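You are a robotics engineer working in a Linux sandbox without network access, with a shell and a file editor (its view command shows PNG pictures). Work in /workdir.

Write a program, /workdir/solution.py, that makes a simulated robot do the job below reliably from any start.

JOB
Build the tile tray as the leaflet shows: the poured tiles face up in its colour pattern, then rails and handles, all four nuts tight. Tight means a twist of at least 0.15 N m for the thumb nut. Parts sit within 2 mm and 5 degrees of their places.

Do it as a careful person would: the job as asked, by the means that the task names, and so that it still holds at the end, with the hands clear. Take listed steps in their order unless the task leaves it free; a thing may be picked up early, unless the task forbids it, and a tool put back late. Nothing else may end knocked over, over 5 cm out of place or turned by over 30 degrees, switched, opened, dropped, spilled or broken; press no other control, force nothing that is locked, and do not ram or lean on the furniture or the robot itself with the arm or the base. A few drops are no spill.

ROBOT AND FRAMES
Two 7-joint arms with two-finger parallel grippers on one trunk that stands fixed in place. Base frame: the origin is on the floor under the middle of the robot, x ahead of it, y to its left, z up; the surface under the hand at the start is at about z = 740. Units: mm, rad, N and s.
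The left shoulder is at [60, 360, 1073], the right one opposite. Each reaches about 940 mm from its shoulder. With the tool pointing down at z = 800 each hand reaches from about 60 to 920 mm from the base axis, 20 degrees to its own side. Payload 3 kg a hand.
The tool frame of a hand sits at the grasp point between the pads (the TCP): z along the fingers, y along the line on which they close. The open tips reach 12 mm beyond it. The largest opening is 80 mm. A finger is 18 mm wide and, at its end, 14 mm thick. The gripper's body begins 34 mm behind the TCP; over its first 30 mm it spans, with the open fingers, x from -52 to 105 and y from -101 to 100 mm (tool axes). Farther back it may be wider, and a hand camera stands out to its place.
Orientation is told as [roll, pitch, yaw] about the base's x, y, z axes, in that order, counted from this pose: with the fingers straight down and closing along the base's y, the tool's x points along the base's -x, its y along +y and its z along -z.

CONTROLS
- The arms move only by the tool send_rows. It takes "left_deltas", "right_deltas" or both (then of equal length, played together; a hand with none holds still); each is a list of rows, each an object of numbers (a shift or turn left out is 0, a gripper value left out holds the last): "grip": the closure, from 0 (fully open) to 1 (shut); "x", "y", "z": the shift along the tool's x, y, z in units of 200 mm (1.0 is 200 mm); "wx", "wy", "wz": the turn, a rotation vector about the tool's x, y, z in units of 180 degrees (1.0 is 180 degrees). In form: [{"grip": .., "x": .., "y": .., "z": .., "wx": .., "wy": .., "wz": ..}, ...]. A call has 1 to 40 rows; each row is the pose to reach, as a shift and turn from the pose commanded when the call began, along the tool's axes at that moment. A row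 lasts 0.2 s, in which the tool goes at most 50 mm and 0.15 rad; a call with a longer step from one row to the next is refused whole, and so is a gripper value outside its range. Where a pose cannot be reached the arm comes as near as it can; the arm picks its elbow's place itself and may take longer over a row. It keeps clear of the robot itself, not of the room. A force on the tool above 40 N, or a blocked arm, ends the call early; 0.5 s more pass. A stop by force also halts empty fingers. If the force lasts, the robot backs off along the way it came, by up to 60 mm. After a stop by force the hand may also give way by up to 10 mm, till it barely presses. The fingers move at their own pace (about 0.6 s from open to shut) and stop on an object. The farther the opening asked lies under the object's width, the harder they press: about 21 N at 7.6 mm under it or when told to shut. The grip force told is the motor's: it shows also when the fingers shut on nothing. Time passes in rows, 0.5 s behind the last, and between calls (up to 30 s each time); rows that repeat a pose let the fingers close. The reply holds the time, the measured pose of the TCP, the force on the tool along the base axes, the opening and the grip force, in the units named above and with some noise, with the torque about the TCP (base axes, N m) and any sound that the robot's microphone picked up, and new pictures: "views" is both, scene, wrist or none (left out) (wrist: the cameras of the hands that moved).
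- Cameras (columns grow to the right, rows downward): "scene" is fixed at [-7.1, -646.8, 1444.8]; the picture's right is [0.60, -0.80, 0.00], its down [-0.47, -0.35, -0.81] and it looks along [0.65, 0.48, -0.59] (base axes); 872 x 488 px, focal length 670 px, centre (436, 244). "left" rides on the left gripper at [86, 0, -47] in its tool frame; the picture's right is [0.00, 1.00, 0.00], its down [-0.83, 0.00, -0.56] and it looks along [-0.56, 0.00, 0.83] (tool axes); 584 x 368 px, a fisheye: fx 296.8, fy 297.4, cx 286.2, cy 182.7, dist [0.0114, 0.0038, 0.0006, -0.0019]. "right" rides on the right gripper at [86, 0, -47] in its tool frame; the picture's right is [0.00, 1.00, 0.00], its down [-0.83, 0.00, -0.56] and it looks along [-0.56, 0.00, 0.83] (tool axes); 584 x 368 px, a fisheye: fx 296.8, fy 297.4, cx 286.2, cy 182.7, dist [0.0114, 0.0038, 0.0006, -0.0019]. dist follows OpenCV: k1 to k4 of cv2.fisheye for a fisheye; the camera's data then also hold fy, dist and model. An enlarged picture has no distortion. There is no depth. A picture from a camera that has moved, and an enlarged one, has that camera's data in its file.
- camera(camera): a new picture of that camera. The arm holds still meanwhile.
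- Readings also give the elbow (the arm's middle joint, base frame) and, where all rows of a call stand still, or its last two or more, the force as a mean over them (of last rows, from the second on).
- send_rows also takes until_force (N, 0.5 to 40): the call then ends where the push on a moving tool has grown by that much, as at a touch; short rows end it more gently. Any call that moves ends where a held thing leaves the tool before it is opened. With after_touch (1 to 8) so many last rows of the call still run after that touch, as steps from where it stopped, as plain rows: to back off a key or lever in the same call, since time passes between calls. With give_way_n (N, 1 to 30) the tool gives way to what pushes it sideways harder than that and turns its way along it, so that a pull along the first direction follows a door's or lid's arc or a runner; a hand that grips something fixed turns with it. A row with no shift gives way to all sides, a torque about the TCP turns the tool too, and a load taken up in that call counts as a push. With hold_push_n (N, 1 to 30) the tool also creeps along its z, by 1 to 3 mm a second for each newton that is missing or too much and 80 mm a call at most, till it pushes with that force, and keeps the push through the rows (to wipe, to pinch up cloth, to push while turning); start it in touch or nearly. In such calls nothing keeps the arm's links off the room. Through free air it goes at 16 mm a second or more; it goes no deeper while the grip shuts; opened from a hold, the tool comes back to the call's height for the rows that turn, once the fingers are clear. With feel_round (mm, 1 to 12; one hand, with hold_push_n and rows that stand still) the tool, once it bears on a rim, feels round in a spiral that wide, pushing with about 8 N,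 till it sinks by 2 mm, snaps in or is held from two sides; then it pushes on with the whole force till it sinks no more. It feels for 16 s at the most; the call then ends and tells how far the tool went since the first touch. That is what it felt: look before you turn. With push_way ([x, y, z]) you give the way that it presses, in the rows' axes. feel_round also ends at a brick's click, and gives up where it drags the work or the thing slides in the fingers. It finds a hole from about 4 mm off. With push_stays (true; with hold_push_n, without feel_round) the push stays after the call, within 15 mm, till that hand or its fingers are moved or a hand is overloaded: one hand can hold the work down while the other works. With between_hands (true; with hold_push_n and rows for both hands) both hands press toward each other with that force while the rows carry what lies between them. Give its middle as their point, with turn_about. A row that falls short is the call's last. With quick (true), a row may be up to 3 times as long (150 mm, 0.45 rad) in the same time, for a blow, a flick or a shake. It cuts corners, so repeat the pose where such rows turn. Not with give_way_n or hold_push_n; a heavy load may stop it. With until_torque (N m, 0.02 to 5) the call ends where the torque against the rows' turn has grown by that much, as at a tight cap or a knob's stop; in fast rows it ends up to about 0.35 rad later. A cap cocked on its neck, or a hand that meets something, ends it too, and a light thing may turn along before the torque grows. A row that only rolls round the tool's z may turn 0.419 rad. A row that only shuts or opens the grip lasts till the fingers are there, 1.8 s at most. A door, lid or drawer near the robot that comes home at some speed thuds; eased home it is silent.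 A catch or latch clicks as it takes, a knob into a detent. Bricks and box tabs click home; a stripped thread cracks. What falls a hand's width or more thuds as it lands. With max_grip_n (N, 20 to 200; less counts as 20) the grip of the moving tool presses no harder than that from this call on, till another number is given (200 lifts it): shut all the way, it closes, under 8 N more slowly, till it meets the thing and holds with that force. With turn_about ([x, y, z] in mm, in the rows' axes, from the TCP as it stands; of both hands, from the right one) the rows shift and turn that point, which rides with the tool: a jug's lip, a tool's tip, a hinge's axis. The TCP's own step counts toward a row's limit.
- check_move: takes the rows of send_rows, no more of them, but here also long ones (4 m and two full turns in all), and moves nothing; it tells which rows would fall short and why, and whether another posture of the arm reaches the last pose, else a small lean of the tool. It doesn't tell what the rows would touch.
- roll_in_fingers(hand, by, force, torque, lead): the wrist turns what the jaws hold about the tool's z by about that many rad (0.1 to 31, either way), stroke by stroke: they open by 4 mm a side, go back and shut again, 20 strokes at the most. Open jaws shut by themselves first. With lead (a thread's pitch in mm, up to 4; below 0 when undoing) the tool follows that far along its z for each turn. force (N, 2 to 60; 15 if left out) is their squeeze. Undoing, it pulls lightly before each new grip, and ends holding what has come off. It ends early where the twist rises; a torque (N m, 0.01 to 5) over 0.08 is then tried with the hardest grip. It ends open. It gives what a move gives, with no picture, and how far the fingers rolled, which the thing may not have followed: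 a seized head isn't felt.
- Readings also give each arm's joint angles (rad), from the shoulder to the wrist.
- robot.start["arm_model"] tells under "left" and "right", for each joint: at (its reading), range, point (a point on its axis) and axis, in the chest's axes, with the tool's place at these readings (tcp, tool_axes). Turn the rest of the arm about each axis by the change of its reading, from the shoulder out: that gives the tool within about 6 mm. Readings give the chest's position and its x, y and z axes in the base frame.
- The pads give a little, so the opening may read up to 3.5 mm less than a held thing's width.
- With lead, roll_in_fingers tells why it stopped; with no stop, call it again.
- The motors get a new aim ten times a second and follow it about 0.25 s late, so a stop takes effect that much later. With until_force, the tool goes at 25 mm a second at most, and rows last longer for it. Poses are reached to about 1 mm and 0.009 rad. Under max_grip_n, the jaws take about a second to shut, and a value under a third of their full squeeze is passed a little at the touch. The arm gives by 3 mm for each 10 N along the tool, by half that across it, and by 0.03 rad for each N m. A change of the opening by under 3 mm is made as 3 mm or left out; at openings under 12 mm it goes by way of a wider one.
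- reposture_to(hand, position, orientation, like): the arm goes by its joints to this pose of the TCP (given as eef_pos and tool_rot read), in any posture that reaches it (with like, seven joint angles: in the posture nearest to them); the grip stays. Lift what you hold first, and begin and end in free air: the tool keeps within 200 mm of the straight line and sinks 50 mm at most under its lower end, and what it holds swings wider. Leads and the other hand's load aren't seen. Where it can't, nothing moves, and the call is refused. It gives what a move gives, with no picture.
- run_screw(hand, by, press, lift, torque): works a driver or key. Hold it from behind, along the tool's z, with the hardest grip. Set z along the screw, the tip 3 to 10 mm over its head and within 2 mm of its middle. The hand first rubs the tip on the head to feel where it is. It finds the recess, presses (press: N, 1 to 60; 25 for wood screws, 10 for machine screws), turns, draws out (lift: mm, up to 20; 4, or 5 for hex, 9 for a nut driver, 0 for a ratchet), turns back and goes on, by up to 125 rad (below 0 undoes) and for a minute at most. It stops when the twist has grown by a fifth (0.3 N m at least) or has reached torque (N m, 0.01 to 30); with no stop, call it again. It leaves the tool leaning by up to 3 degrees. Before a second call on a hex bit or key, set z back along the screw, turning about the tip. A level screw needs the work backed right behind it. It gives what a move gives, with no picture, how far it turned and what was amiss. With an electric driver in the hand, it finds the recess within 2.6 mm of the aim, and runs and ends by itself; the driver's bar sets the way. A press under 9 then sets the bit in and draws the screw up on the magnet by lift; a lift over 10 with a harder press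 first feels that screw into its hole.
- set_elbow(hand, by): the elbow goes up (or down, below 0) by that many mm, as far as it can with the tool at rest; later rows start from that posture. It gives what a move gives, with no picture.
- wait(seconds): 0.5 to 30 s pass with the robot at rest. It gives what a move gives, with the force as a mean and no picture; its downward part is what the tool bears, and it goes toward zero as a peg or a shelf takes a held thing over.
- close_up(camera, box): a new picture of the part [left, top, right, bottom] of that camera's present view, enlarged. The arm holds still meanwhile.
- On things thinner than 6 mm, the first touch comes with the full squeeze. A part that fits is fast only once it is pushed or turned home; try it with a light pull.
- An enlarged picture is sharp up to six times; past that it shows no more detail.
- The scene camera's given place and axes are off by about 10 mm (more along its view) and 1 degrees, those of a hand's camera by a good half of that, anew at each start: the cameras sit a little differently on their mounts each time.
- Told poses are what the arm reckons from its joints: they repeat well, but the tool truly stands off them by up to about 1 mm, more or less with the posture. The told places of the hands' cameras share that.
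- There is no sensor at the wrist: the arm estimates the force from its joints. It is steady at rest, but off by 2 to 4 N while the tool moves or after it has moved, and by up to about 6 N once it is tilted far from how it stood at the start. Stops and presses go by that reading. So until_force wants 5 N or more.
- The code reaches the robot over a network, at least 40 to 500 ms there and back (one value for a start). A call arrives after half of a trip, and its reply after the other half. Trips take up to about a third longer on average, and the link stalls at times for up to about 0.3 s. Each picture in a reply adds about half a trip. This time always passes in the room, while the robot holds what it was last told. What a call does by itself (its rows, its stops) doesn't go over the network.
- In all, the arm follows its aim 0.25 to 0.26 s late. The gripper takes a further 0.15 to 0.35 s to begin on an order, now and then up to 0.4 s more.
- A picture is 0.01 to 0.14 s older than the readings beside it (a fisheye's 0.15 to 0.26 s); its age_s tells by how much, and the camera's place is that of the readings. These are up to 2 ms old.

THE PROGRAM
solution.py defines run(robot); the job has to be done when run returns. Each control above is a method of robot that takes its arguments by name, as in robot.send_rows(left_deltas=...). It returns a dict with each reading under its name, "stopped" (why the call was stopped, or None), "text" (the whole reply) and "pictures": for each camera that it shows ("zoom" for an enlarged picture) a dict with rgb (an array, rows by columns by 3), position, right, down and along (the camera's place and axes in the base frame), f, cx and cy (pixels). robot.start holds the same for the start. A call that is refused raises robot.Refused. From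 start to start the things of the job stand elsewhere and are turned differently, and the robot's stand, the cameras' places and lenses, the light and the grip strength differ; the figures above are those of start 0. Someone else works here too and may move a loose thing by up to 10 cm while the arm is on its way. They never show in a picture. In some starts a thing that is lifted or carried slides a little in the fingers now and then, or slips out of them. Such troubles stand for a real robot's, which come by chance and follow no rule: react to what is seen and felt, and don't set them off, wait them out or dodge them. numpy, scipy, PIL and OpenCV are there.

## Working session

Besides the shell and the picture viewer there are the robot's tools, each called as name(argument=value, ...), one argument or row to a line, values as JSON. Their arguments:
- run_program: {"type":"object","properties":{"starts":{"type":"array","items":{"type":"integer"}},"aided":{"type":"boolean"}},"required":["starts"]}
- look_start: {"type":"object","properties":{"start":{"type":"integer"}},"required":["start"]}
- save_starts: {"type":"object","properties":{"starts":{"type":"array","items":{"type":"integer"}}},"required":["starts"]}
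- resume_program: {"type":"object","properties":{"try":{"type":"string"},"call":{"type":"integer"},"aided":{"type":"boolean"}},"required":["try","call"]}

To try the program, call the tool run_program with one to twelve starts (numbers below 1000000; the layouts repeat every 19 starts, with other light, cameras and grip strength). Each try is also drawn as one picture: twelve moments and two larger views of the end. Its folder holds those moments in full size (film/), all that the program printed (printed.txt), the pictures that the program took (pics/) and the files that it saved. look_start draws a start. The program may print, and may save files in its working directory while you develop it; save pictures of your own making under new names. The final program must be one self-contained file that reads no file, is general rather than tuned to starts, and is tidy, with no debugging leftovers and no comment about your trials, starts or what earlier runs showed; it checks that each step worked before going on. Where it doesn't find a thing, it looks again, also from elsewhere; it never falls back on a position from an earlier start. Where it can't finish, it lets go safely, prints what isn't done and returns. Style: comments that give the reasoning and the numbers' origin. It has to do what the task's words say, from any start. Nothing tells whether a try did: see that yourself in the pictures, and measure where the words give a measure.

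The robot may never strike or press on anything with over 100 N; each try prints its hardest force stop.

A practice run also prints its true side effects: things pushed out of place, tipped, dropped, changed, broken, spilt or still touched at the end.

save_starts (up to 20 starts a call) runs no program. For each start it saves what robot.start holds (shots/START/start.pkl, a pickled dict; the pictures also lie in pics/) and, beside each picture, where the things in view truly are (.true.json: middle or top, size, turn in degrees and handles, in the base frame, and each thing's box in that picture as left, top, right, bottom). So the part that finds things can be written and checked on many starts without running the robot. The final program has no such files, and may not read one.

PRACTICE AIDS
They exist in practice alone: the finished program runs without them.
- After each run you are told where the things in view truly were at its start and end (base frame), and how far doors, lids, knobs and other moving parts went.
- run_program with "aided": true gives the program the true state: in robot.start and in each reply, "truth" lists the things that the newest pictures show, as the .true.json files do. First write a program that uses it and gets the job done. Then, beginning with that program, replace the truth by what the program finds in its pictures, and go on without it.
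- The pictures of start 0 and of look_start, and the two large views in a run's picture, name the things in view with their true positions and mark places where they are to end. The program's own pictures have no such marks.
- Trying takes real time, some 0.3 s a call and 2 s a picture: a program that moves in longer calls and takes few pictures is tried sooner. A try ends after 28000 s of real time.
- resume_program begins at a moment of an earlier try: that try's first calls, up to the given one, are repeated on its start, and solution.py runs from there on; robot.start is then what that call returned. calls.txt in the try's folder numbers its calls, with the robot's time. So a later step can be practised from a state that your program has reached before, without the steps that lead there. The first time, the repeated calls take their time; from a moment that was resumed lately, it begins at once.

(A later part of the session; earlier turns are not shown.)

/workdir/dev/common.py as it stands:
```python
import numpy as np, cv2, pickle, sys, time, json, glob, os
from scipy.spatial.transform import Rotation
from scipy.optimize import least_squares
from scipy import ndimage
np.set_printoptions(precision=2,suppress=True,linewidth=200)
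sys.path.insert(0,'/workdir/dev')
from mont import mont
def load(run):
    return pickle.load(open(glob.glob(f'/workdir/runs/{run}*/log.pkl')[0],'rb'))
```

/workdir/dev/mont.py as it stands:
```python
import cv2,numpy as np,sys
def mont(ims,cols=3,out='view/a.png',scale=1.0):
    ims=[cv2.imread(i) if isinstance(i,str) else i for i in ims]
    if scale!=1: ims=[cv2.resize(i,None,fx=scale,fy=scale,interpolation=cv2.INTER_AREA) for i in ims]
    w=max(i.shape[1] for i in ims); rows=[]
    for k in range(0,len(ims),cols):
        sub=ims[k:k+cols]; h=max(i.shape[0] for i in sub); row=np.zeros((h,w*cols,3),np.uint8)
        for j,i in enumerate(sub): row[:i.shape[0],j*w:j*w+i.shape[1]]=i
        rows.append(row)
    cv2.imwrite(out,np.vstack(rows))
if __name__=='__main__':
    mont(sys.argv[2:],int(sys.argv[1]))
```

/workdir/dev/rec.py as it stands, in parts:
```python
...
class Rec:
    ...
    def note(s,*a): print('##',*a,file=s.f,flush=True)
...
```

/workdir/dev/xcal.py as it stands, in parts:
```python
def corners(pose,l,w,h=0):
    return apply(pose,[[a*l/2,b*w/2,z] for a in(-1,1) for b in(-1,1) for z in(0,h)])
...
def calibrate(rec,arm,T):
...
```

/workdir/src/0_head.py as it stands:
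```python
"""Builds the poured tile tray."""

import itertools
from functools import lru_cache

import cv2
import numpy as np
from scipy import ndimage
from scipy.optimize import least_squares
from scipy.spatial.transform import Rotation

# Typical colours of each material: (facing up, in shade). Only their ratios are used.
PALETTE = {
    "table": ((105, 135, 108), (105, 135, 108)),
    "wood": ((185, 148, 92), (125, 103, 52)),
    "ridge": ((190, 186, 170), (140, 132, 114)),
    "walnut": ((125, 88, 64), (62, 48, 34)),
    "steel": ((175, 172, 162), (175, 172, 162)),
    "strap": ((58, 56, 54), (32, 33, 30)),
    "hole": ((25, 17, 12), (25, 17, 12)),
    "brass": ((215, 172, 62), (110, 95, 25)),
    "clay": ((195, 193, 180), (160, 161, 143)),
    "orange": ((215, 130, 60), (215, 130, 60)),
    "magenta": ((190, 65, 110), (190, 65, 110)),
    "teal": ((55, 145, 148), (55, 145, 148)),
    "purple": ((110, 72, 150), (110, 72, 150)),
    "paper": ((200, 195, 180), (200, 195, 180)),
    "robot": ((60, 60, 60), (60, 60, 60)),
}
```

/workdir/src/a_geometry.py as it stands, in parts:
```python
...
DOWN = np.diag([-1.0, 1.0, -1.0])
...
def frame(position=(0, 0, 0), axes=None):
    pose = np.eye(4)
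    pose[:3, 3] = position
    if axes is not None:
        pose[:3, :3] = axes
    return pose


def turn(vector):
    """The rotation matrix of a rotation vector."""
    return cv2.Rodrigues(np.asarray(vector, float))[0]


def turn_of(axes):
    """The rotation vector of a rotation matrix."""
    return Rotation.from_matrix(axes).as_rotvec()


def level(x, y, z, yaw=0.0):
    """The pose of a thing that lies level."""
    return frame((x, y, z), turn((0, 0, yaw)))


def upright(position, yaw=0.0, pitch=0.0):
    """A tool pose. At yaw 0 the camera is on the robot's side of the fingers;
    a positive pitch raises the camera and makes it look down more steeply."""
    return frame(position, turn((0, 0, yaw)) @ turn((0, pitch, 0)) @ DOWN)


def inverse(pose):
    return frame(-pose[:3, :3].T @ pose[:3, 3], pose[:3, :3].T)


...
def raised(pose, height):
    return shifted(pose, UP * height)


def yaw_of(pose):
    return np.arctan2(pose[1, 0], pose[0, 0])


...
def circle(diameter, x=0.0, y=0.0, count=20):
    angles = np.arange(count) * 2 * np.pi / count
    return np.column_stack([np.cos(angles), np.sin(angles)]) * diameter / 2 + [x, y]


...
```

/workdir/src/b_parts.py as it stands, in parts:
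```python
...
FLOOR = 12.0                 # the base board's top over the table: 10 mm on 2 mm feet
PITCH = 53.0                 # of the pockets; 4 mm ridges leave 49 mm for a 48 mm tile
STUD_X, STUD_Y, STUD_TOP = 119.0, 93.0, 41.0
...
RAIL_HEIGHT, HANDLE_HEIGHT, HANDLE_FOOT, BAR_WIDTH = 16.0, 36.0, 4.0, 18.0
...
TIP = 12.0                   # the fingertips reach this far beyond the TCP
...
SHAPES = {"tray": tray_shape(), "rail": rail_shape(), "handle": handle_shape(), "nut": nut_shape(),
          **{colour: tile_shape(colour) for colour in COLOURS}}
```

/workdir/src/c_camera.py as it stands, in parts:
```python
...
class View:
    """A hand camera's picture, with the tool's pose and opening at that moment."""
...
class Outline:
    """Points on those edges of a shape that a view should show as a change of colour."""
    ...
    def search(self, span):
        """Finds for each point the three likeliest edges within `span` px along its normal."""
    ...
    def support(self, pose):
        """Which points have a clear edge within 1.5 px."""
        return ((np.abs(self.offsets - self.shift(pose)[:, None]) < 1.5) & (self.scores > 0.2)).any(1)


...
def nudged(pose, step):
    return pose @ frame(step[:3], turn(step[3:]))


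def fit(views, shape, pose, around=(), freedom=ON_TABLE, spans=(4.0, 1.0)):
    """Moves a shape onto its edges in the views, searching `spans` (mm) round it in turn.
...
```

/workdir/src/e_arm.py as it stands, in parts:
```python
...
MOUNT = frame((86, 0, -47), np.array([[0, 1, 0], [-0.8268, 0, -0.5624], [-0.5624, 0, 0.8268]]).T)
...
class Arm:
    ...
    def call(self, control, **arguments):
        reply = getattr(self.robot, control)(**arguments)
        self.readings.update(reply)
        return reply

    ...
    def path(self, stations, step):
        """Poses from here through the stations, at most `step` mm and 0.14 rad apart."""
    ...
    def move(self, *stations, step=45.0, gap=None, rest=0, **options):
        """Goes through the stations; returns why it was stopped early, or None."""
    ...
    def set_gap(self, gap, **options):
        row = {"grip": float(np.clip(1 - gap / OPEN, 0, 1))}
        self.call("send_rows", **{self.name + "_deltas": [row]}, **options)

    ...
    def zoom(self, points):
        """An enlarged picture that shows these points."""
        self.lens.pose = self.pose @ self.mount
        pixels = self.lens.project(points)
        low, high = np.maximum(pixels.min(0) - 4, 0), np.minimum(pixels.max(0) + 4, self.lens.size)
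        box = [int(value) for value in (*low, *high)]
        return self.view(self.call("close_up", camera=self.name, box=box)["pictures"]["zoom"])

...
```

```bash
cd /workdir && for r in 13 32; do grep -E "##|TEXT" runs/009_start$r/trace.txt | cut -c1-200; done
```

```text
## cal 0.8903166590178981 [556.95  18.57 733.24]
## cal 0.9267337807606264 [552.35  22.77 733.97]
## cal 0.9409113670505759 [549.29  21.64 733.52]
## mount [-5.79  2.25 -4.63] [-6.65  3.29  1.32] [552.14  17.31 739.5 ] 0.8534860459564986
## tiny 0.02 [-0.12 -0.2  -0.4 ] [ 2. -0. -2.]
## tiny 0.02 [-0.14 -0.2  -0.4 ] [ 2. -0. -2.]
## tiny 0.05 [-0.19 -0.2  -0.4 ] [ 2. -0. -2.]
## tiny 0.05 [-0.24 -0.2  -0.4 ] [ 2. -0. -2.]
## tiny 0.10 [-0.34 -0.2  -0.4 ] [ 2. -0. -2.]
## tiny 0.10 [-0.44 -0.2  -0.4 ] [ 2. -0. -2.]
## tiny 0.20 [-0.64 -0.2  -0.4 ] [ 2. -0. -2.]
## tiny 0.20 [-0.84 -0.2  -0.4 ] [ 2. -0. -2.]
## tiny 0.30 [-0.34  0.6  -0.2 ] [ 2.  2. -2.]
## tiny 0.30 [ 0.06 -0.1  -0.6 ] [ 2.  2. -2.]
## tiny 0.50 [-0.34 -0.1  -0.5 ] [ 2. -0. -2.]
## tiny 0.50 [-0.24  0.4  -0.3 ] [ 2.  2. -2.]
## tile 0.943502824858757 [528.16 242.73 740.  ] -2.1969247160335392
## at tile [-0.46 -0.03 -0.1 ] [2.18 4.93 5.34]
    TEXT stopped in row 5 (left hand): the held thing left the tool; the commanded pose is now the measured one
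## tile 0.9431818181818182 [529.93 242.47 740.  ] -4.150682606478895
## at tile [ 0.67 -0.27  0.6 ] [2.28 3.85 2.44]
## held 5 0.9290780141843972 [ 0.43  0.2  15.7 ] [-0.1  -0.22 16.16] [-2.03  1.4   1.79]
## held after 0.9403508771929825 [-0.09 -0.23 16.17] [-0.34  0.22 -0.74]
## tile 0.9456521739130435 [529.25 242.31 740.  ] -3.940952094985336
## at tile [ 0.25 -0.41 -0.3 ] [0.26 3.99 5.78]
## held 4 0.9370629370629371 [-0.07  0.41 16.  ] [-0.64 -0.19 16.36] [-0.63 -0.97 -2.17]
## held after 0.9407665505226481 [-0.61 -0.19 16.37] [-0.4   0.68 -0.44]
## tile 0.9438202247191011 [529.08 242.19 740.  ] -3.9129324307603923
## at tile [0.12 0.21 0.5 ] [-1.79  3.13 -1.7 ]
## held 3 0.9100346020761245 [ 0.63  0.38 17.4 ] [-0.75 -0.18 17.7 ] [ 3.32 -1.3  -0.46]
## held after 0.906896551724138 [-0.77 -0.15 17.72] [0.88 0.14 0.55]
## tile 0.9438202247191011 [528.83 242.37 740.  ] -3.8357963423845156
## at tile [ 0.37 -0.27  0.  ] [0.2  2.99 1.95]
## held 4.5 0.9354838709677419 [ 0.14  0.25 15.8 ] [-0.53 -0.19 16.26] [-0.79 -0.38 -1.57]
## over 0.8648648648648649 0.7099737532808399 held [-1.47  0.09 17.4 ] tray [552.05  17.18 739.5 ] -92.57199164014891 e [0.64 0.24 8.1 ] [13.45 -3.39 13.28]
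## over 0.8773584905660378 0.6542185338865837 held [-1.31  0.16 17.3 ] tray [552.09  16.87 739.5 ] -92.46151452676109 e [0.24 0.65 4.8 ] [13.27 -2.47  7.66]
## placed 0.875 [ 0.59 -0.22 -1.37] [  4.9  -14.7    7.91]
## cal 0.8752465483234714 [547.4   20.86 735.22]
## cal 0.8960893854748604 [545.71  15.59 737.55]
## cal 0.8191343963553531 [549.81  13.33 736.  ]
## mount [-3.71  2.91 -0.95] [-11.79   7.63   0.5 ] [551.46  18.29 739.76] 0.5693305390709744
## cal 0.8395454545454546 [554.85  22.63 732.73]
## cal 0.9228634850166482 [547.84  24.27 734.39]
## cal 0.9100050276520865 [545.92  19.98 732.92]
## mount [-4.38  7.66 -3.73] [-0.38  4.1  -9.38] [551.61  18.09 740.02] 0.6072521512791036
## tiny 0.02 [-0.02  0.1   0.  ] [ 0. -2.  0.]
## tiny 0.02 [-0.04  0.2   0.  ] [-0. -2.  0.]
## tiny 0.05 [-0.19  0.1   0.  ] [-0. -2.  0.]
## tiny 0.05 [-0.14  0.1   0.  ] [-0. -2.  0.]
## tiny 0.10 [-0.24  0.1   0.  ] [-0. -2.  0.]
## tiny 0.10 [-0.34  0.1   0.  ] [-0. -2.  0.]
## tiny 0.20 [-0.54  0.1   0.  ] [-0. -2.  0.]
## tiny 0.20 [-0.74  0.1   0.  ] [-0. -2.  0.]
## tiny 0.30 [-0.24 -0.4   0.  ] [-0. -2.  0.]
## tiny 0.30 [-0.04  0.2   0.  ] [-0. -2. -2.]
## tiny 0.50 [-0.54  0.2   0.  ] [-0. -2.  0.]
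## tiny 0.50 [-0.24 -0.2  -0.1 ] [-0. -2.  0.]
## tile 0.9387755102040817 [527.23 242.67 740.  ] -2.2085626234648297
## at tile [-0.13  0.03  0.2 ] [-5.    0.19 -0.45]
## held 6 0.9363957597173145 [-0.33  0.05 14.5 ] [-0.46 -0.28 14.22] [-3.45  2.11 -4.08]
## held after 0.9361702127659575 [-0.46 -0.29 14.24] [-0.82 -0.16 -0.57]
## tile 0.934010152284264 [527.28 242.25 740.  ] -2.199217055834018
## at tile [-0.28  0.15  0.4 ] [0.15 4.   1.38]
## held 5 0.9337979094076655 [-0.64 -0.43 15.4 ] [-0.34 -0.31 15.1 ] [-3.3   0.71 -1.11]
## held after 0.9366197183098591 [-0.33 -0.3  15.11] [0.23 0.5  0.29]
## tile 0.9311224489795918 [527.16 241.67 740.  ] -2.1688795370742637
## at tile [-0.36 -0.27  0.2 ] [ 0.08  2.   -0.15]
## held 4 0.9275862068965517 [-0.8  -0.21 16.  ] [-0.81 -0.33 15.9 ] [-4.7   0.63 -6.53]
## held after 0.9273356401384083 [-0.82 -0.33 15.91] [-0.31  0.04 -0.29]
## tile 0.928388746803069 [527.48 241.03 740.  ] -2.4540803272272522
## at tile [-0.58  0.17  0.2 ] [0.   0.   2.83]
    TEXT stopped in row 4 (left hand): the held thing left the tool; the commanded pose is now the measured one
## tile 0.9462915601023018 [528.37 240.17 740.  ] -1.6913220945403888
## at tile [0.23 0.03 0.2 ] [0.11 4.   3.52]
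## held 4.5 0.9241379310344827 [ 0.06 -0.13 15.9 ] [ 0.27 -0.36 15.78] [-5.73  1.2  -2.92]
## over 0.9097744360902256 0.7213114754098361 held [-0.52 -0.2  16.91] tray [550.77  18.77 740.02] -92.53197937018302 e [1.36 1.13 8.26] [17.75 -6.05 19.38]
## over 0.9047619047619048 0.6875957120980092 held [-0.32 -0.2  16.86] tray [551.24  18.41 740.02] -92.5834960567943 e [-0.11 -0.18  4.41] [5.81 2.11 1.2 ]
## placed 0.8672199170124482 [ 0.69  0.39 -1.1 ] [  4.07 -17.59   0.1 ]
## cal 0.8980858768753234 [556.91   8.98 731.66]
## cal 0.8974063400576369 [558.95  14.78 731.03]
## cal 0.8561464690496948 [558.63  24.83 731.7 ]
## mount [  7.34  -0.91 -11.22] [ 1.95  0.2  -3.57] [551.23  18.09 740.86] 0.8675273062538131
```

```bash
cd /workdir && cat > dev/lib.py <<'E'
import sys,glob
sys.path.insert(0,'/workdir/dev')
from common import *
def source(upto='z'):
    return ''.join(open(f).read() for f in sorted(glob.glob('/workdir/src/*.py')) if os.path.basename(f)[0]<=upto)
exec(compile(source(),'all','exec'),globals())
def tool_of(r,h): return frame(r[h+'_eef_pos'],Rotation.from_euler('xyz',r[h+'_tool_rot']).as_matrix()@DOWN)
def views_of(log,mounts):
    R={}; out={}
    for i,(n,kw,r) in enumerate(log):
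        R.update(r)
        if n in('close_up','camera') and kw['camera']!='scene':
            h=kw['camera']; out[i]=View(r['pictures']['zoom' if n=='close_up' else h],tool_of(R,h),mounts[h],R[h+'_finger_gap']); out[i].hand=h
    return out
def mount_of(t,w): return nudged(MOUNT,np.r_[t,np.array(w)/1000])
def overlay(v,items,around=(),k=2,search=True,im=None):
    if im is None: im=cv2.resize(v.rgb[...,::-1],None,fx=k,fy=k,interpolation=cv2.INTER_CUBIC)
    for shape,pose in items:
        o=Outline(v,shape,pose,[a for a in list(around)+list(items) if a[1] is not pose])
        if len(o)==0: continue
        o.search(4); ok=o.support(pose)
        for p,g in zip(o.pixels,ok): cv2.circle(im,tuple(np.round((p+0.5)*k*16-8).astype(int)),16,(0,255,0) if g else (0,0,255),-1,cv2.LINE_AA,4)
    return im
E
cat > t1.py <<'E'
import sys; sys.path.insert(0,'dev')
from lib import *
log=load('009_start32')
V=views_of(log,{'left':mount_of([-4.38,7.66,-3.73],[-0.38,4.1,-9.38]),'right':MOUNT})
ks=[i for i in V if V[i].hand=='left'][-4:]
print(ks)
T=level(551.24,18.41,740.02,np.radians(-92.58))
held=frame([0.27,-0.36,15.78],DOWN@turn([0,0,0]))
ims=[]
HELD=np.array([5,1,1,.02,.05,.03])
v=V[ks[0]]; p,s=fit([v],SHAPES['orange'],v.tool@held,freedom=HELD,spans=(3,1,1)); held=inverse(v.tool)@p; print(held[:3,3])
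ims.append(overlay(v,[(SHAPES['orange'],p)])[100:800,200:1000])
for k in ks[1:3]:
    v=V[k]; ims.append(overlay(v,[(SHAPES['orange'],v.tool@held),(SHAPES['tray'],T)])[300:1000,200:1000])
v=V[ks[3]]; ims.append(overlay(v,[(SHAPES['orange'],T@level(-1.5*PITCH,PITCH,FLOOR)),(SHAPES['tray'],T)])[200:900,200:1000])
mont(ims,2)
E
python3 t1.py
```

```text
[62, 64, 66, 69]
[ 0.27 -0.35 15.78]
```

View /workdir/view/a.png

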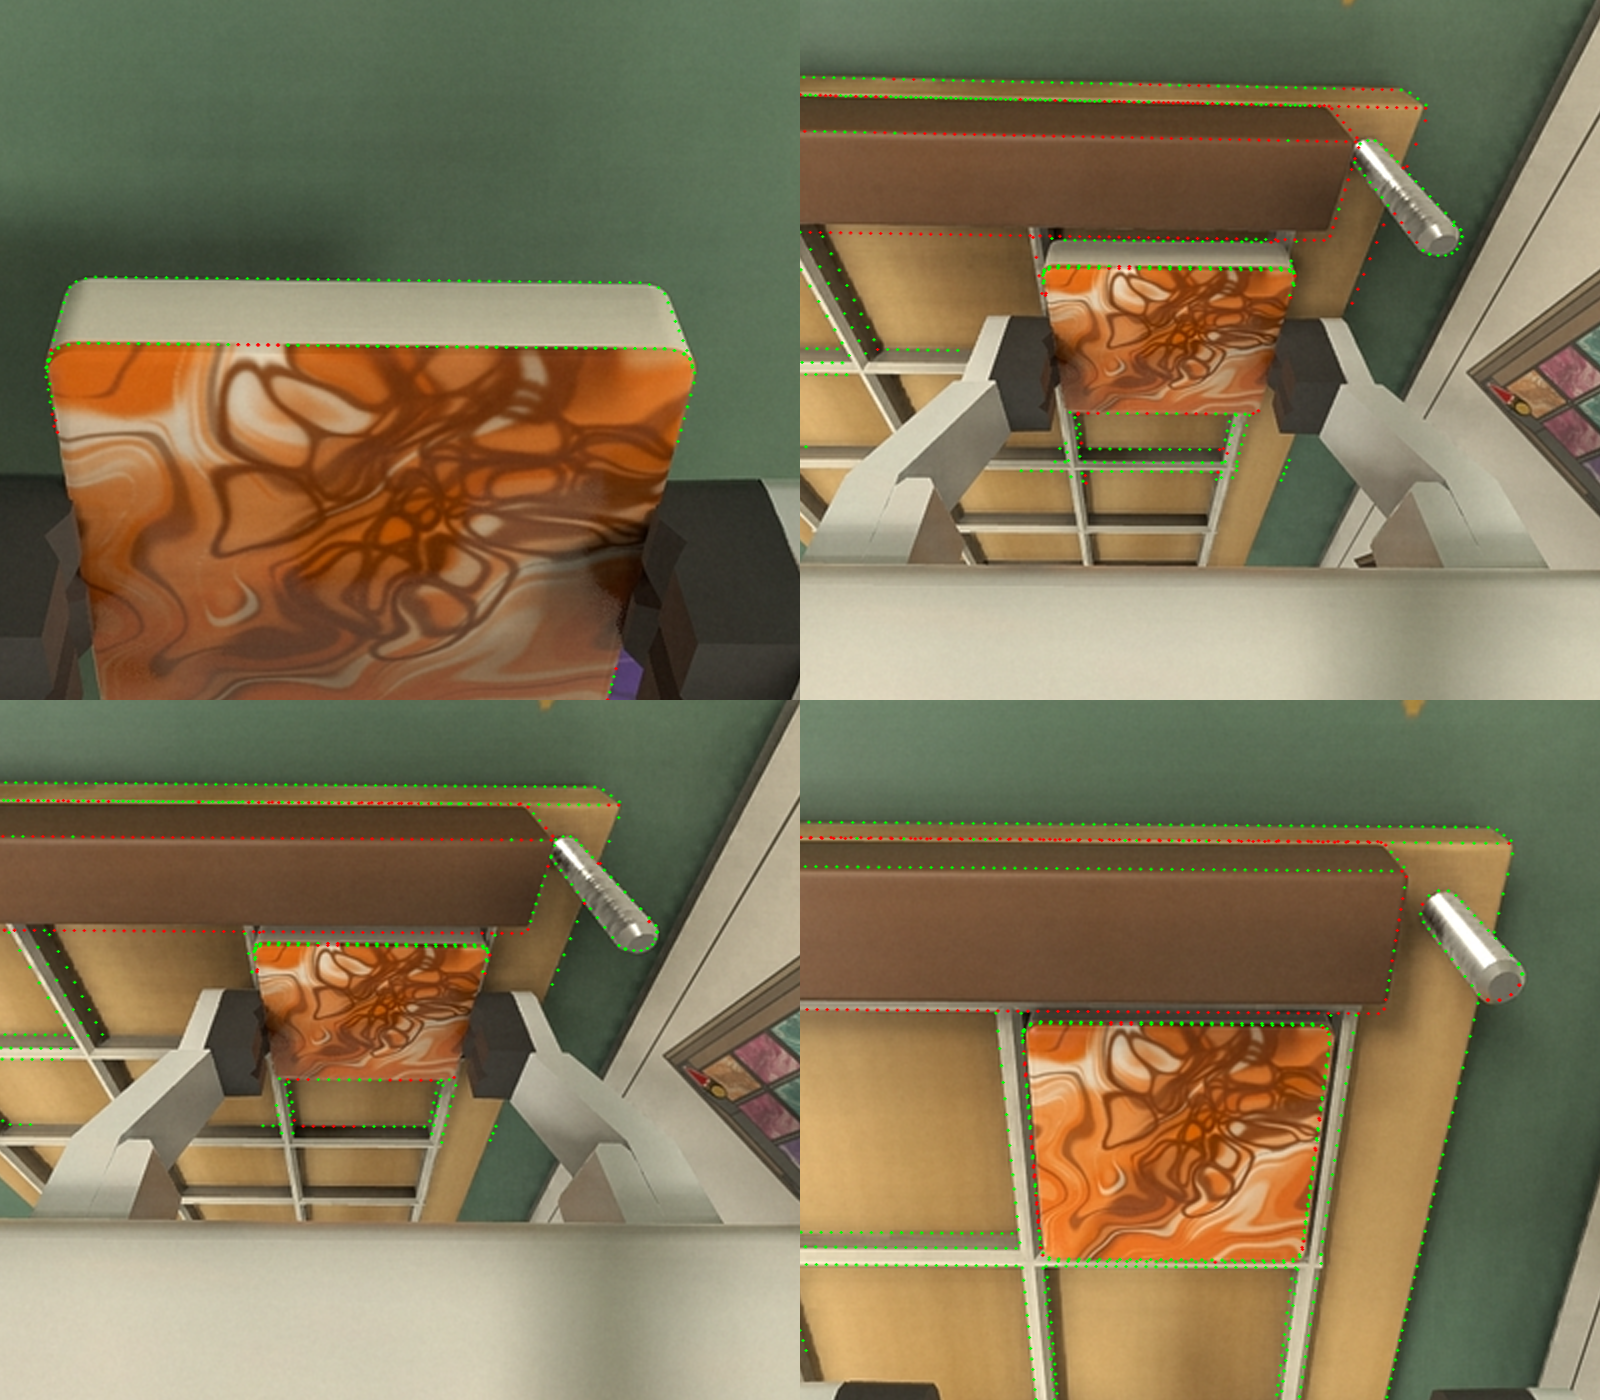

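```bash
cd /workdir && cat > t2.py <<'E'
import sys; sys.path.insert(0,'dev')
from lib import *
np.set_printoptions(precision=2)
log=load('009_start32')
V=views_of(log,{'left':mount_of([-4.38,7.66,-3.73],[-0.38,4.1,-9.38]),'right':MOUNT})
for i,v in V.items():
    if v.hand!='left': continue
    p=log[i][2]['pictures']['zoom']
    u,_,w=np.linalg.svd(np.column_stack([p['right'],p['down'],p['along']]))
    E=inverse(v.tool@MOUNT)@frame(p['position'],u@w)
    print(i,E[:3,3],turn_of(E[:3,:3])*1000,p['age_s'],list(log[i][2].keys()) if i<4 else '')
print(p['position'],list(p['right']),list(p['along']))
print(log[i][2]['text'])
E
python3 t2.py
```

```text
3 [-0.04  0.6  -0.08] [-0.62  0.39 -0.22] 0.254 ['stopped', 'text', '1.58 times; it has an f, cx and cy of its own', 'pictures']
5 [-0.02  0.56 -0.5 ] [-0.71  1.14 -0.05] 0.254 
7 [-0.15  0.78 -0.38] [-0.63 -0.41  0.13] 0.231 
22 [ 0.    0.51 -0.22] [-1.15 -0.71  0.33] 0.239 
26 [-0.28  0.53 -0.36] [-1.13  0.6  -0.57] 0.224 
28 [-0.45  0.9  -0.15] [-1.45  0.34 -0.2 ] 0.245 
32 [ 0.06  0.31 -0.12] [-0.61 -0.02 -0.71] 0.228 
36 [ 0.1   0.51 -0.14] [-0.92 -0.37  0.16] 0.232 
38 [-0.31  0.27 -0.3 ] [-0.99 -0.3   0.61] 0.243 
42 [-0.24  0.71 -0.17] [-0.69  0.88  0.61] 0.24 
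46 [-0.15  0.72 -0.27] [-1.   -0.08  0.34] 0.254 
48 [-0.15  0.67 -0.19] [-1.25 -0.27  0.5 ] 0.242 
52 [-0.45  0.1  -0.09] [-0.69  1.07  0.03] 0.248 
58 [-0.1   0.48 -0.52] [-0.94  0.38 -0.05] 0.246 
62 [-0.32  0.55 -0.3 ] [-1.55  0.33  0.41] 0.251 
64 [0.06 0.42 0.2 ] [-0.22  1.21  0.33] 0.247 
66 [-0.12  0.57 -0.28] [-0.52  1.07  0.42] 0.242 
69 [-0.01  0.87 -0.2 ] [-0.48  0.85  0.64] 0.245 
[612.4 181.  876.5] [np.float64(0.9988), np.float64(-0.0483), np.float64(0.0011)] [np.float64(-0.0261), np.float64(-0.5589), np.float64(-0.8288)]
taken
```

```bash
cd /workdir && cat > dev/x6.py <<'E'
HELD=np.array([5,1,3,.02,.05,.03])
def err(rec,arm,tag):
    rec.note(tag,arm.pose[:3,3]-arm.aim[:3,3],turn_of(arm.pose[:3,:3]@arm.aim[:3,:3].T)*1000)
def show(e): return e[:3,3],turn_of(e[:3,:3])*1000
def go(rec):
    R=dict(rec.start); L=Arm(rec,R,'left'); A=Arm(rec,R,'right')
    L.move(upright((450,420,1050)))
    S=dict(T=calibrate(rec,A,level(552,18,740,np.radians(-92))))
    built=[]
    def pick(kind,p,off,z,gap,size):
        for k in range(3):
            g=p@upright((off,0,z))
            A.move(raised(A.aim,max(0,850-A.aim[2,3])),raised(g,110),rest=1,gap=gap)
            v=A.zoom(corners(p,*size))
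            p,s=fit([v],SHAPES[kind],p,spans=(10,4,2,1))
            rec.note(kind,s,p[:3,3],np.degrees(yaw_of(p)))
            g=p@upright((off,0,z))
            A.move(raised(g,25),g,step=30); err(rec,A,'at part')
            A.set_gap(0); held=inverse(A.pose)@p
            st=A.move(raised(g,50),step=15,rest=2)
            if st: continue
            v=A.zoom(corners(A.pose@held,*size))
            q,s=fit([v],SHAPES[kind],A.pose@held,freedom=HELD if kind!='nut' else np.array([3,1,3,0,.05,0]),spans=(3,1,1)); rec.note('held',s,*show(inverse(A.pose@held)@q))
            return inverse(A.pose)@q
    def over(kind,held,slot,h,size,spot):
        T=S['T']; goal=T@slot@inverse(held)
        A.move(raised(A.aim,30),raised(goal,h+25),raised(goal,h),rest=1)
        v=A.zoom(corners(A.pose@frame(spot),*size))
        rest=[(SHAPES[k],T@s) for k,s in built]
        p,s=fit([v],SHAPES[kind],A.pose@held,around=[(SHAPES['tray'],T)]+rest,freedom=HELD if kind!='nut' else np.array([3,1,3,0,.05,0]),spans=(2,1))
        T2,s2=fit([v],SHAPES['tray'],T,around=[(SHAPES[kind],p)]+rest,spans=(2,1))
        rec.note('over',s,s2,'slide',*show(inverse(A.pose@held)@p),'tray',T2[:3,3],np.degrees(yaw_of(T2)),'e',*show(inverse(T2@slot)@p))
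        S['T']=T2
        return T2@slot@inverse(held)
    def check(kind,slot,size):
        T=S['T']; v=A.zoom(corners(T@slot,*size)); rest=[(SHAPES[k],T@s) for k,s in built]
        p,s=fit([v],SHAPES[kind],T@slot,around=[(SHAPES['tray'],T)]+rest,freedom=np.array([5,5,3,0,.1,.1]),spans=(2,1))
        rec.note('placed',s,*show(inverse(T@slot)@p)); built.append((kind,slot))
    for p,side in((level(487,-212,740,np.pi),1),(level(606,-410,740,np.radians(162)),-1)):
        held=pick('rail',p,-50,RAIL_HEIGHT-10+TIP,36,(280,60,16))
        slot=level(0,side*STUD_Y,FLOOR,np.pi)
        goal=over('rail',held,slot,33,(200,120),(0,0,20))
        A.move(raised(goal,31),step=5); err(rec,A,'above')
        A.move(raised(goal,4),step=5,until_force=7); err(rec,A,'down'); A.zoom(corners(A.pose@frame((0,0,20)),200,120))
        A.set_gap(28); A.move(raised(A.aim,100),rest=1); check('rail',slot,(280,80,30))
    held=pick('handle',level(518,-261,740,np.radians(9)),-28,HANDLE_HEIGHT-10+TIP,36,(230,60,36))
    slot=level(STUD_X,0,FLOOR+16,np.pi/2)
    goal=over('handle',held,slot,17,(200,120),(0,0,35))
    A.move(raised(goal,15),step=5); err(rec,A,'above')
    A.move(raised(goal,1),step=5,until_force=7); err(rec,A,'down'); A.zoom(corners(A.pose@frame((0,0,35)),200,120))
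    A.set_gap(28); A.move(raised(A.aim,100),rest=1); check('handle',slot,(230,80,40))
    held=pick('nut',level(375,-298,740,0),0,3+TIP,36,(50,50,16))
    slot=level(STUD_X,-STUD_Y,STUD_TOP,np.pi/2)
    goal=over('nut',held,slot,4,(110,110),(0,0,20))
    A.move(raised(goal,2),step=5); err(rec,A,'above')
    A.move(raised(goal,-8),step=1,until_force=5); rec.note('touch',A.pose[:3,3]-goal[:3,3]); A.zoom(corners(A.pose@frame((0,0,15)),70,70))
    for k in range(4):
        r=A.call('roll_in_fingers',hand='right',by=(6 if k==0 else 25),torque=0.25,lead=1.0); A.aim=A.pose
        rec.note('rolled',A.pose[:3,3]-goal[:3,3],{k:v for k,v in r.items() if not k.startswith(('left','right','chest','text','pictures'))})
        A.zoom(corners(A.pose@frame((0,0,15)),70,70))
        if k and 'rose' in r['text']+str(r['stopped']): break
    A.move(raised(A.aim,60),rest=1); check('nut',level(STUD_X,-STUD_Y,FLOOR+20,0),(80,80,20))
    A.move(upright((450,-420,1050)))
E
cat src/0_head.py src/a_geometry.py src/b_parts.py src/c_camera.py src/e_arm.py dev/rec.py dev/xcal.py dev/x6.py > solution.py && python3 -c "import solution"
```

```text
(no output)
```

run_program(
  starts=[32],
)

```text
start 32: the program ran to its end; ended at 107 s after 71 calls; force stops 0; side effects: none; picture: runs/010_start32/film.png
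truly, at the start (base frame, mm): tray base middle [552.0, 18.0, 760.0], turned -92.0 degrees; poured tile middle [527.0, 243.0, 744.0], turned -2.0 degrees; poured tile middle [386.0, 541.0, 744.0], turned -159.0 degrees; poured tile middle [417.0, 282.0, 744.0], turned 81.0 degrees; poured tile middle [604.0, 273.0, 744.0], turned -115.0 degrees; poured tile middle [536.0, 448.0, 744.0], turned -158.0 degrees; poured tile middle [373.0, 446.0, 744.0], turned -79.0 degrees; poured tile middle [387.0, 46.0, 744.0], turned 57.0 degrees; poured tile middle [596.0, 359.0, 744.0], turned 164.0 degrees; poured tile middle [652.0, 516.0, 744.0], turned 179.0 degrees; poured tile middle [381.0, 186.0, 744.0], turned 177.0 degrees; poured tile middle [441.0, 436.0, 744.0], turned 88.0 degrees; poured tile middle [814.0, 379.0, 744.0], turned 124.0 degrees; side rail middle [606.0, -410.0, 748.0], turned 162.0 degrees; tray handle middle [518.0, -262.0, 758.0], turned -81.0 degrees; side rail middle [487.0, -212.0, 748.0], turned 0.0 degrees
truly, at the end (base frame, mm): tray base middle [551.0, 18.0, 760.0], turned -93.0 degrees; poured tile middle [527.0, 243.0, 744.0], turned -2.0 degrees; poured tile middle [386.0, 541.0, 744.0], turned -159.0 degrees; poured tile middle [417.0, 282.0, 744.0], turned 81.0 degrees; poured tile middle [604.0, 273.0, 744.0], turned -115.0 degrees; poured tile middle [536.0, 448.0, 744.0], turned -158.0 degrees; poured tile middle [373.0, 446.0, 744.0], turned -79.0 degrees; poured tile middle [387.0, 46.0, 744.0], turned 57.0 degrees; poured tile middle [596.0, 359.0, 744.0], turned 164.0 degrees; poured tile middle [652.0, 516.0, 744.0], turned 179.0 degrees; poured tile middle [381.0, 186.0, 744.0], turned 177.0 degrees; poured tile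 middle [441.0, 436.0, 744.0], turned 88.0 degrees; poured tile middle [814.0, 379.0, 744.0], turned 124.0 degrees; side rail middle [458.0, 22.0, 760.0], turned 87.0 degrees; tray handle middle [545.0, -101.0, 786.0], turned -93.0 degrees; side rail middle [643.0, 14.0, 760.0], turned -93.0 degrees
```

```bash
cd /workdir && for r in 32; do grep -E "##|TEXT|roll_in|until" runs/010_start$r/trace.txt | cut -c1-420; done
```

```text
## cal 0.9322647362978284 [556.92   8.95 732.09]
## cal 0.9195136074116966 [558.87  15.15 730.34]
## cal 0.8859381802350893 [558.69  24.42 731.31]
## mount [  8.81  -1.12 -10.73] [ 1.71 -5.79  6.73] [551.36  17.89 740.15] 0.5194402024826541
## rail 0.9272030651340997 [ 486.58 -212.57  740.  ] 179.7395157590362
## at part [ 0.12  0.5  -0.1 ] [0.01 3.   0.95]
## held 0.7225806451612903 [ 0.02 -0.29  0.3 ] [ 2.12  2.43 -1.82]
## over 0.5544554455445545 0.6068702290076335 slide [0.   0.15 0.74] [ 1.19 -5.2   1.14] tray [551.11  18.59 740.15] -92.72112723191343 e [-0.31  0.6  33.68] [ 0.3  -2.77 -2.95]
## above [-0.09  0.45 -0.34] [-2.47 -0.76 -4.1 ]
17 send_rows {'right_deltas': 6, 'until_force': 7} real 1.6 t 26.1 [640.6, -36.1, 774.2] [-0.012, -0.005, 1.52] [-1.8, -1.0, 1.3] [0.06, -0.13, -0.21] 17.2 39.8 None
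## down [-1.19 -0.05  0.56] [-2.91 -9.75 -4.16]
## placed 0.5851528384279476 [-0.32  0.68  1.29] [ 0.   16.73 -5.75]
## rail 0.9425287356321839 [ 605.64 -410.02  740.  ] 161.59036306817492
## at part [-0.29 -0.09  0.4 ] [ 1.27 -2.53  4.72]
## held 0.7467532467532467 [-0.35  0.29  0.42] [-1.52  1.65 -1.6 ]
## over 0.6138613861386139 0.7604562737642585 slide [-0.25  0.11 -1.14] [ 3.64 20.31  1.76] tray [551.63  16.79 740.15] -93.06197955442505 e [ 1.36  0.56 32.13] [ 5.04 21.99  9.09]
## above [-0.27  0.05 -0.25] [ 0.22 -2.53 -0.67]
31 send_rows {'right_deltas': 6, 'until_force': 7} real 1.7 t 44.0 [456.4, -27.6, 773.3] [-0.003, -0.004, 1.522] [-1.7, 1.3, 1.5] [-0.1, -0.18, -0.04] 17.2 40.1 None
## down [ 0.13  0.15 -0.25] [ 4.22 -2.72 -0.68]
## placed 0.728744939271255 [-6.06  0.61 17.67] [ -0.09 107.11  -2.04]
## handle 0.9971830985915493 [ 519.47 -267.95  740.  ] 6.275565154970276
## at part [-0.13  0.11  0.2 ] [-0.44  3.98  3.47]
## held 0.8586387434554974 [-0.06  0.31 -1.26] [ 9.77 10.44 -5.  ]
## over 0.8070175438596491 0.8993939393939394 slide [-0.21 -0.28 -1.44] [ 3.27 19.26 -3.16] tray [551.42  17.86 740.15] -92.93389576552755 e [-1.11 -1.08 15.34] [ 4.06 22.65 -2.43]
## above [-0.   -0.11 -0.52] [0.98 3.34 0.73]
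45 send_rows {'right_deltas': 3, 'until_force': 7} real 0.8 t 59.5 [516.8, -99.7, 808.1] [-0.009, -0.003, -0.042] [-0.1, 0.0, -0.1] [-0.05, 0.01, 0.16] 17.2 40.0 None
## down [-0.2  -0.21  0.08] [0.98 3.34 0.73]
## placed 0.7319884726224783 [-0.44  0.11 -0.44] [-0.    1.6   8.03]
## nut 0.5748299319727891 [ 375.3  -298.33  740.  ] 0.17612404294103606
## at part [-0.6   0.23 -0.7 ] [-2.01  2.99 -0.07]
## held 0.5895953757225434 [ 1.81  0.01 -0.88] [  0.   -37.96   0.  ]
## over 0.6986301369863014 0.967930029154519 slide [-1.31  0.11  0.98] [ 0.    1.22 -0.  ] tray [550.8   17.51 740.15] -92.95407725624057 e [-1.49  0.78  5.07] [3.92 0.28 5.47]
## above [-0.86 -0.68 -0.02] [ 3.87 -1.15  3.47]
59 send_rows {'right_deltas': 10, 'until_force': 5} real 1.5 t 75.0 [449.3, -96.9, 795.6] [0.002, 0.04, -0.044] [0.5, -0.6, 0.7] [-0.11, 0.0, -0.12] 19.6 40.0 stopped in row 5 (right hand): the force on the tool changed by as much as was asked; the commanded pose now lies on the row's line, as far along as the tool got
    TEXT stopped in row 5 (right hand): the force on the tool changed by as much as was asked; the commanded pose now lies on the row's line, as far along as the tool got
## touch [-0.66 -0.48 -0.72]
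61 roll_in_fingers {'hand': 'right', 'by': 6, 'torque': 0.25, 'lead': 1.0} real 13.9 t 95.8 [449.1, -97.3, 793.4] [0.035, 0.019, 1.168] [0.2, -0.7, -1.1] [0.06, -0.03, -0.17] 0.0 0.1 the grip shut on nothing
    TEXT fingers rolled: 1.92 | strokes: 2 | stopped: the grip shut on nothing
## rolled [-0.86 -0.88 -2.92] {'stopped': 'the grip shut on nothing', 'time_s': 95.8, 'fingers rolled': 1.92, 'strokes': 2}
63 roll_in_fingers {'hand': 'right', 'by': 25, 'torque': 0.25, 'lead': 1.0} real 2.5 t 98.1 [449.1, -97.4, 793.4] [0.035, 0.019, 1.168] [0.3, -0.7, -1.2] [0.04, -0.02, -0.16] 0.0 0.1 the jaws are shut, and hold nothing
    TEXT fingers rolled: 0.0 | strokes: 0 | stopped: the jaws are shut, and hold nothing
## rolled [-0.86 -0.98 -2.92] {'stopped': 'the jaws are shut, and hold nothing', 'time_s': 98.1, 'fingers rolled': 0.0, 'strokes': 0}
65 roll_in_fingers {'hand': 'right', 'by': 25, 'torque': 0.25, 'lead': 1.0} real 2.5 t 100.4 [449.1, -97.3, 793.4] [0.035, 0.019, 1.168] [0.2, -0.6, -1.1] [0.04, -0.02, -0.16] 0.0 0.1 the jaws are shut, and hold nothing
    TEXT fingers rolled: 0.0 | strokes: 0 | stopped: the jaws are shut, and hold nothing
## rolled [-0.86 -0.88 -2.92] {'stopped': 'the jaws are shut, and hold nothing', 'time_s': 100.4, 'fingers rolled': 0.0, 'strokes': 0}
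67 roll_in_fingers {'hand': 'right', 'by': 25, 'torque': 0.25, 'lead': 1.0} real 2.6 t 102.6 [449.1, -97.4, 793.4] [0.035, 0.019, 1.168] [0.3, -0.5, -1.1] [0.03, -0.02, -0.16] 0.0 0.1 the jaws are shut, and hold nothing
    TEXT fingers rolled: 0.0 | strokes: 0 | stopped: the jaws are shut, and hold nothing
## rolled [-0.86 -0.98 -2.92] {'stopped': 'the jaws are shut, and hold nothing', 'time_s': 102.6, 'fingers rolled': 0.0, 'strokes': 0}
## placed 0.058394160583941604 [ 0.96 -2.34 -0.9 ] [  0.55 -31.24  45.18]
```

```bash
cd /workdir && python3 - <<'E'
import sys; sys.path.insert(0,'dev')
from common import *
log=load('010')
Z=[(i,r['pictures']['zoom']['rgb'][...,::-1].copy()) for i,(n,kw,r) in enumerate(log) if n=='close_up']
print([i for i,_ in Z])
d=dict(Z)
def lab(i):
    im=d[i].copy(); cv2.putText(im,str(i),(5,25),0,0.8,(255,255,255),2); return im
mont([lab(i) for i in(15,18,29,32,35,43,46,49,55,57,60,62)],4,scale=0.8)
E
```

```text
[3, 5, 7, 9, 13, 15, 18, 21, 23, 27, 29, 32, 35, 37, 41, 43, 46, 49, 51, 55, 57, 60, 62, 64, 66, 68, 70]
```

View /workdir/view/a.png

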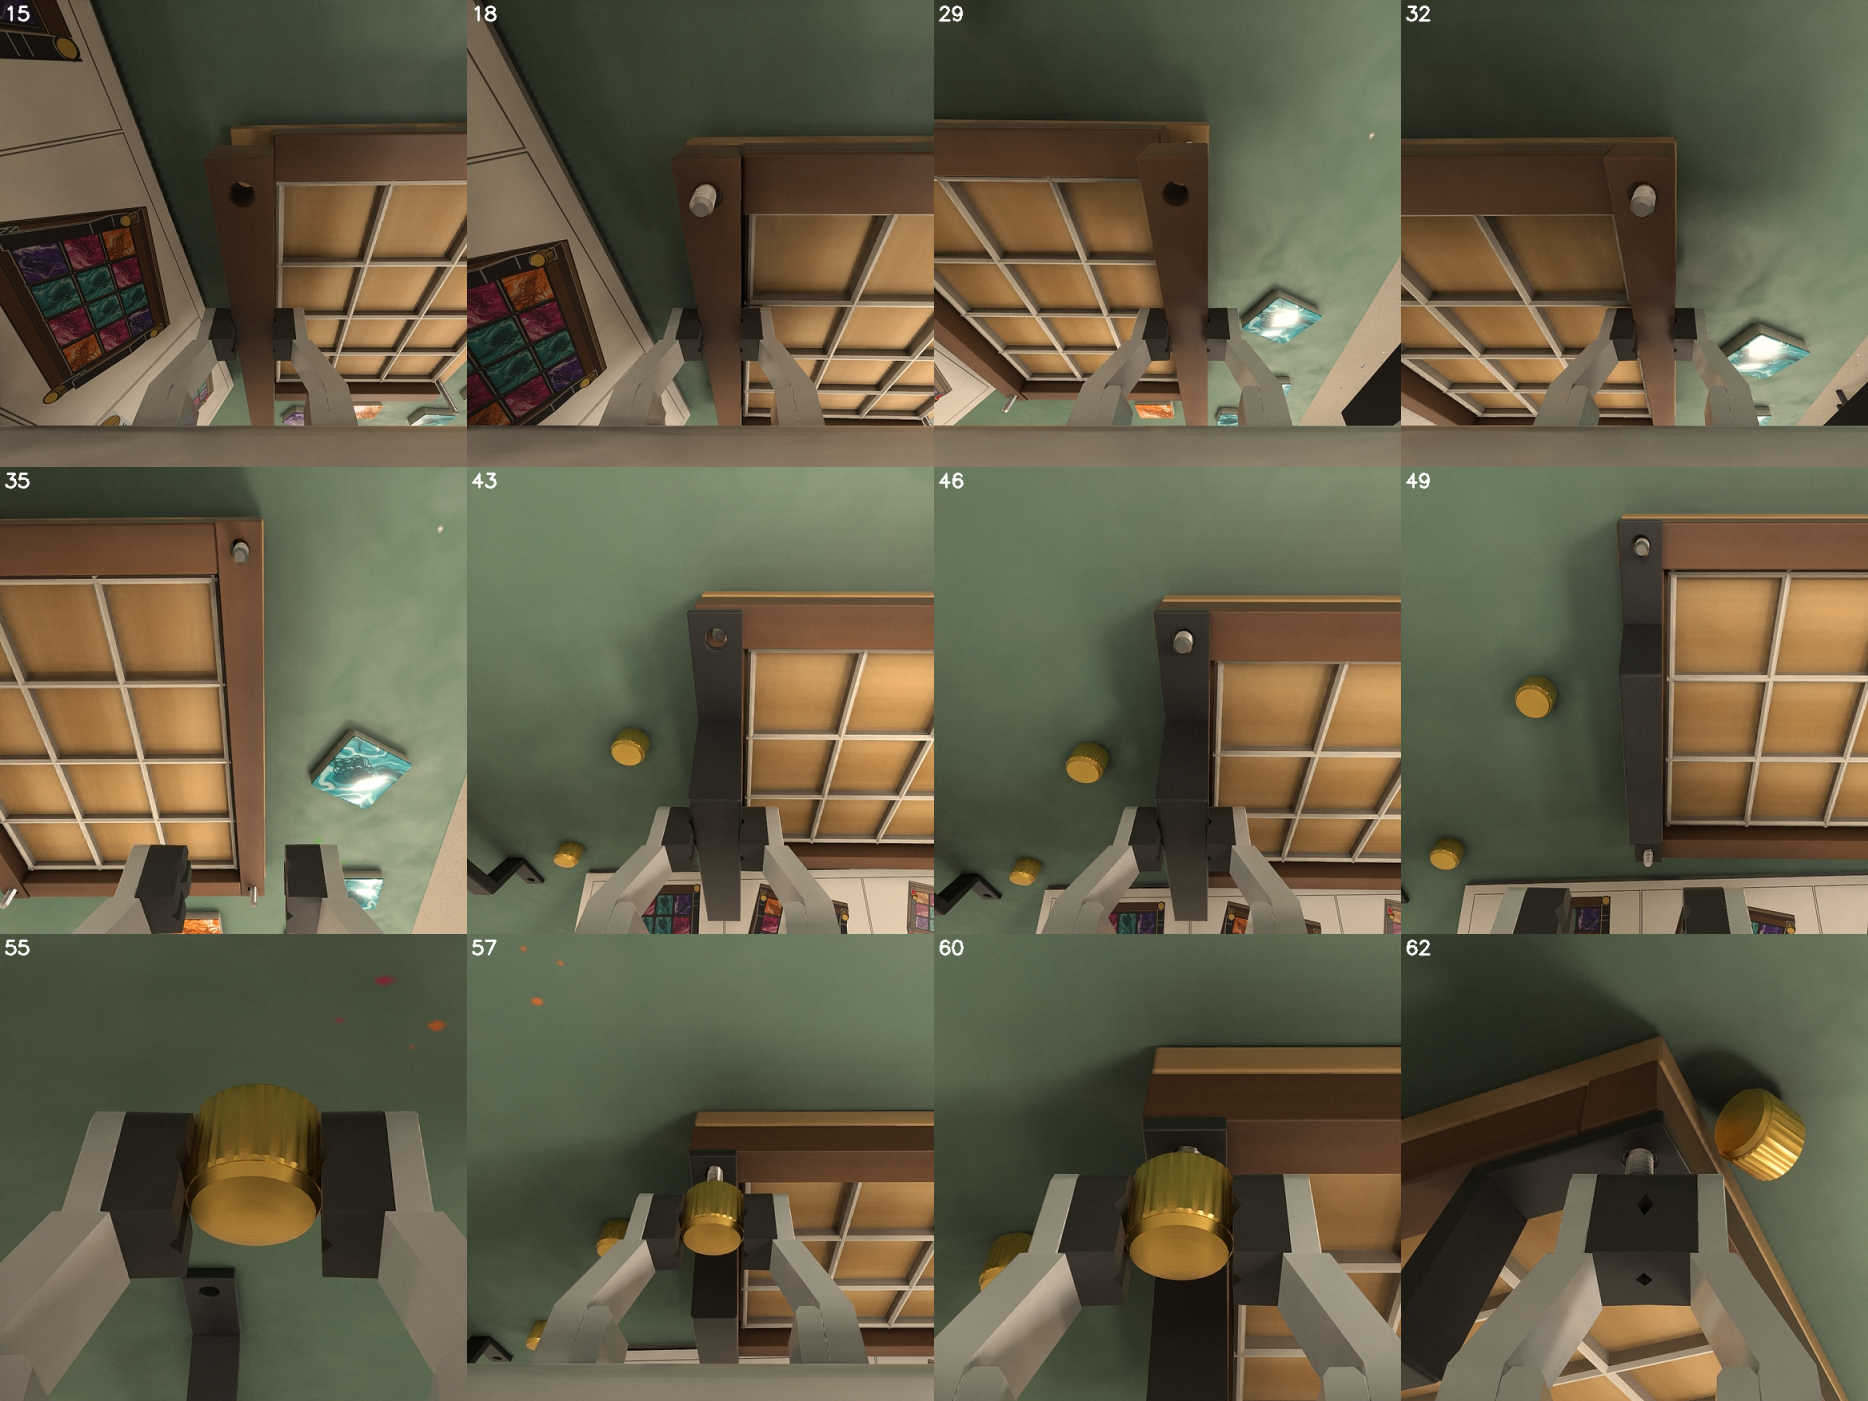

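```bash
cd /workdir && cat > t1.py <<'E'
import sys; sys.path.insert(0,'dev')
from lib import *
log=load('010')
V=views_of(log,{'right':mount_of([8.81,-1.12,-10.73],[1.71,-5.79,6.73]),'left':MOUNT})
nut=level(375.3,-298.33,740)
held=inverse(tool_of(log[53][2],'right'))@nut
print(log[53][1],held[:3,3])
ims=[overlay(V[51],[(SHAPES['nut'],nut)])[250:950,250:950],overlay(V[55],[(SHAPES['nut'],V[55].tool@held)])[250:950,300:1000]]
T=level(550.8,17.51,740.15,np.radians(-92.95))
v=V[62]
ims.append(cv2.resize(v.rgb[150:350,360:560,::-1],(700,700),interpolation=cv2.INTER_CUBIC))
mont(ims,3)
E
python3 t1.py
```

```text
{'right_deltas': [{'grip': 1.0}]} [-0.64 -0.   14.2 ]
```

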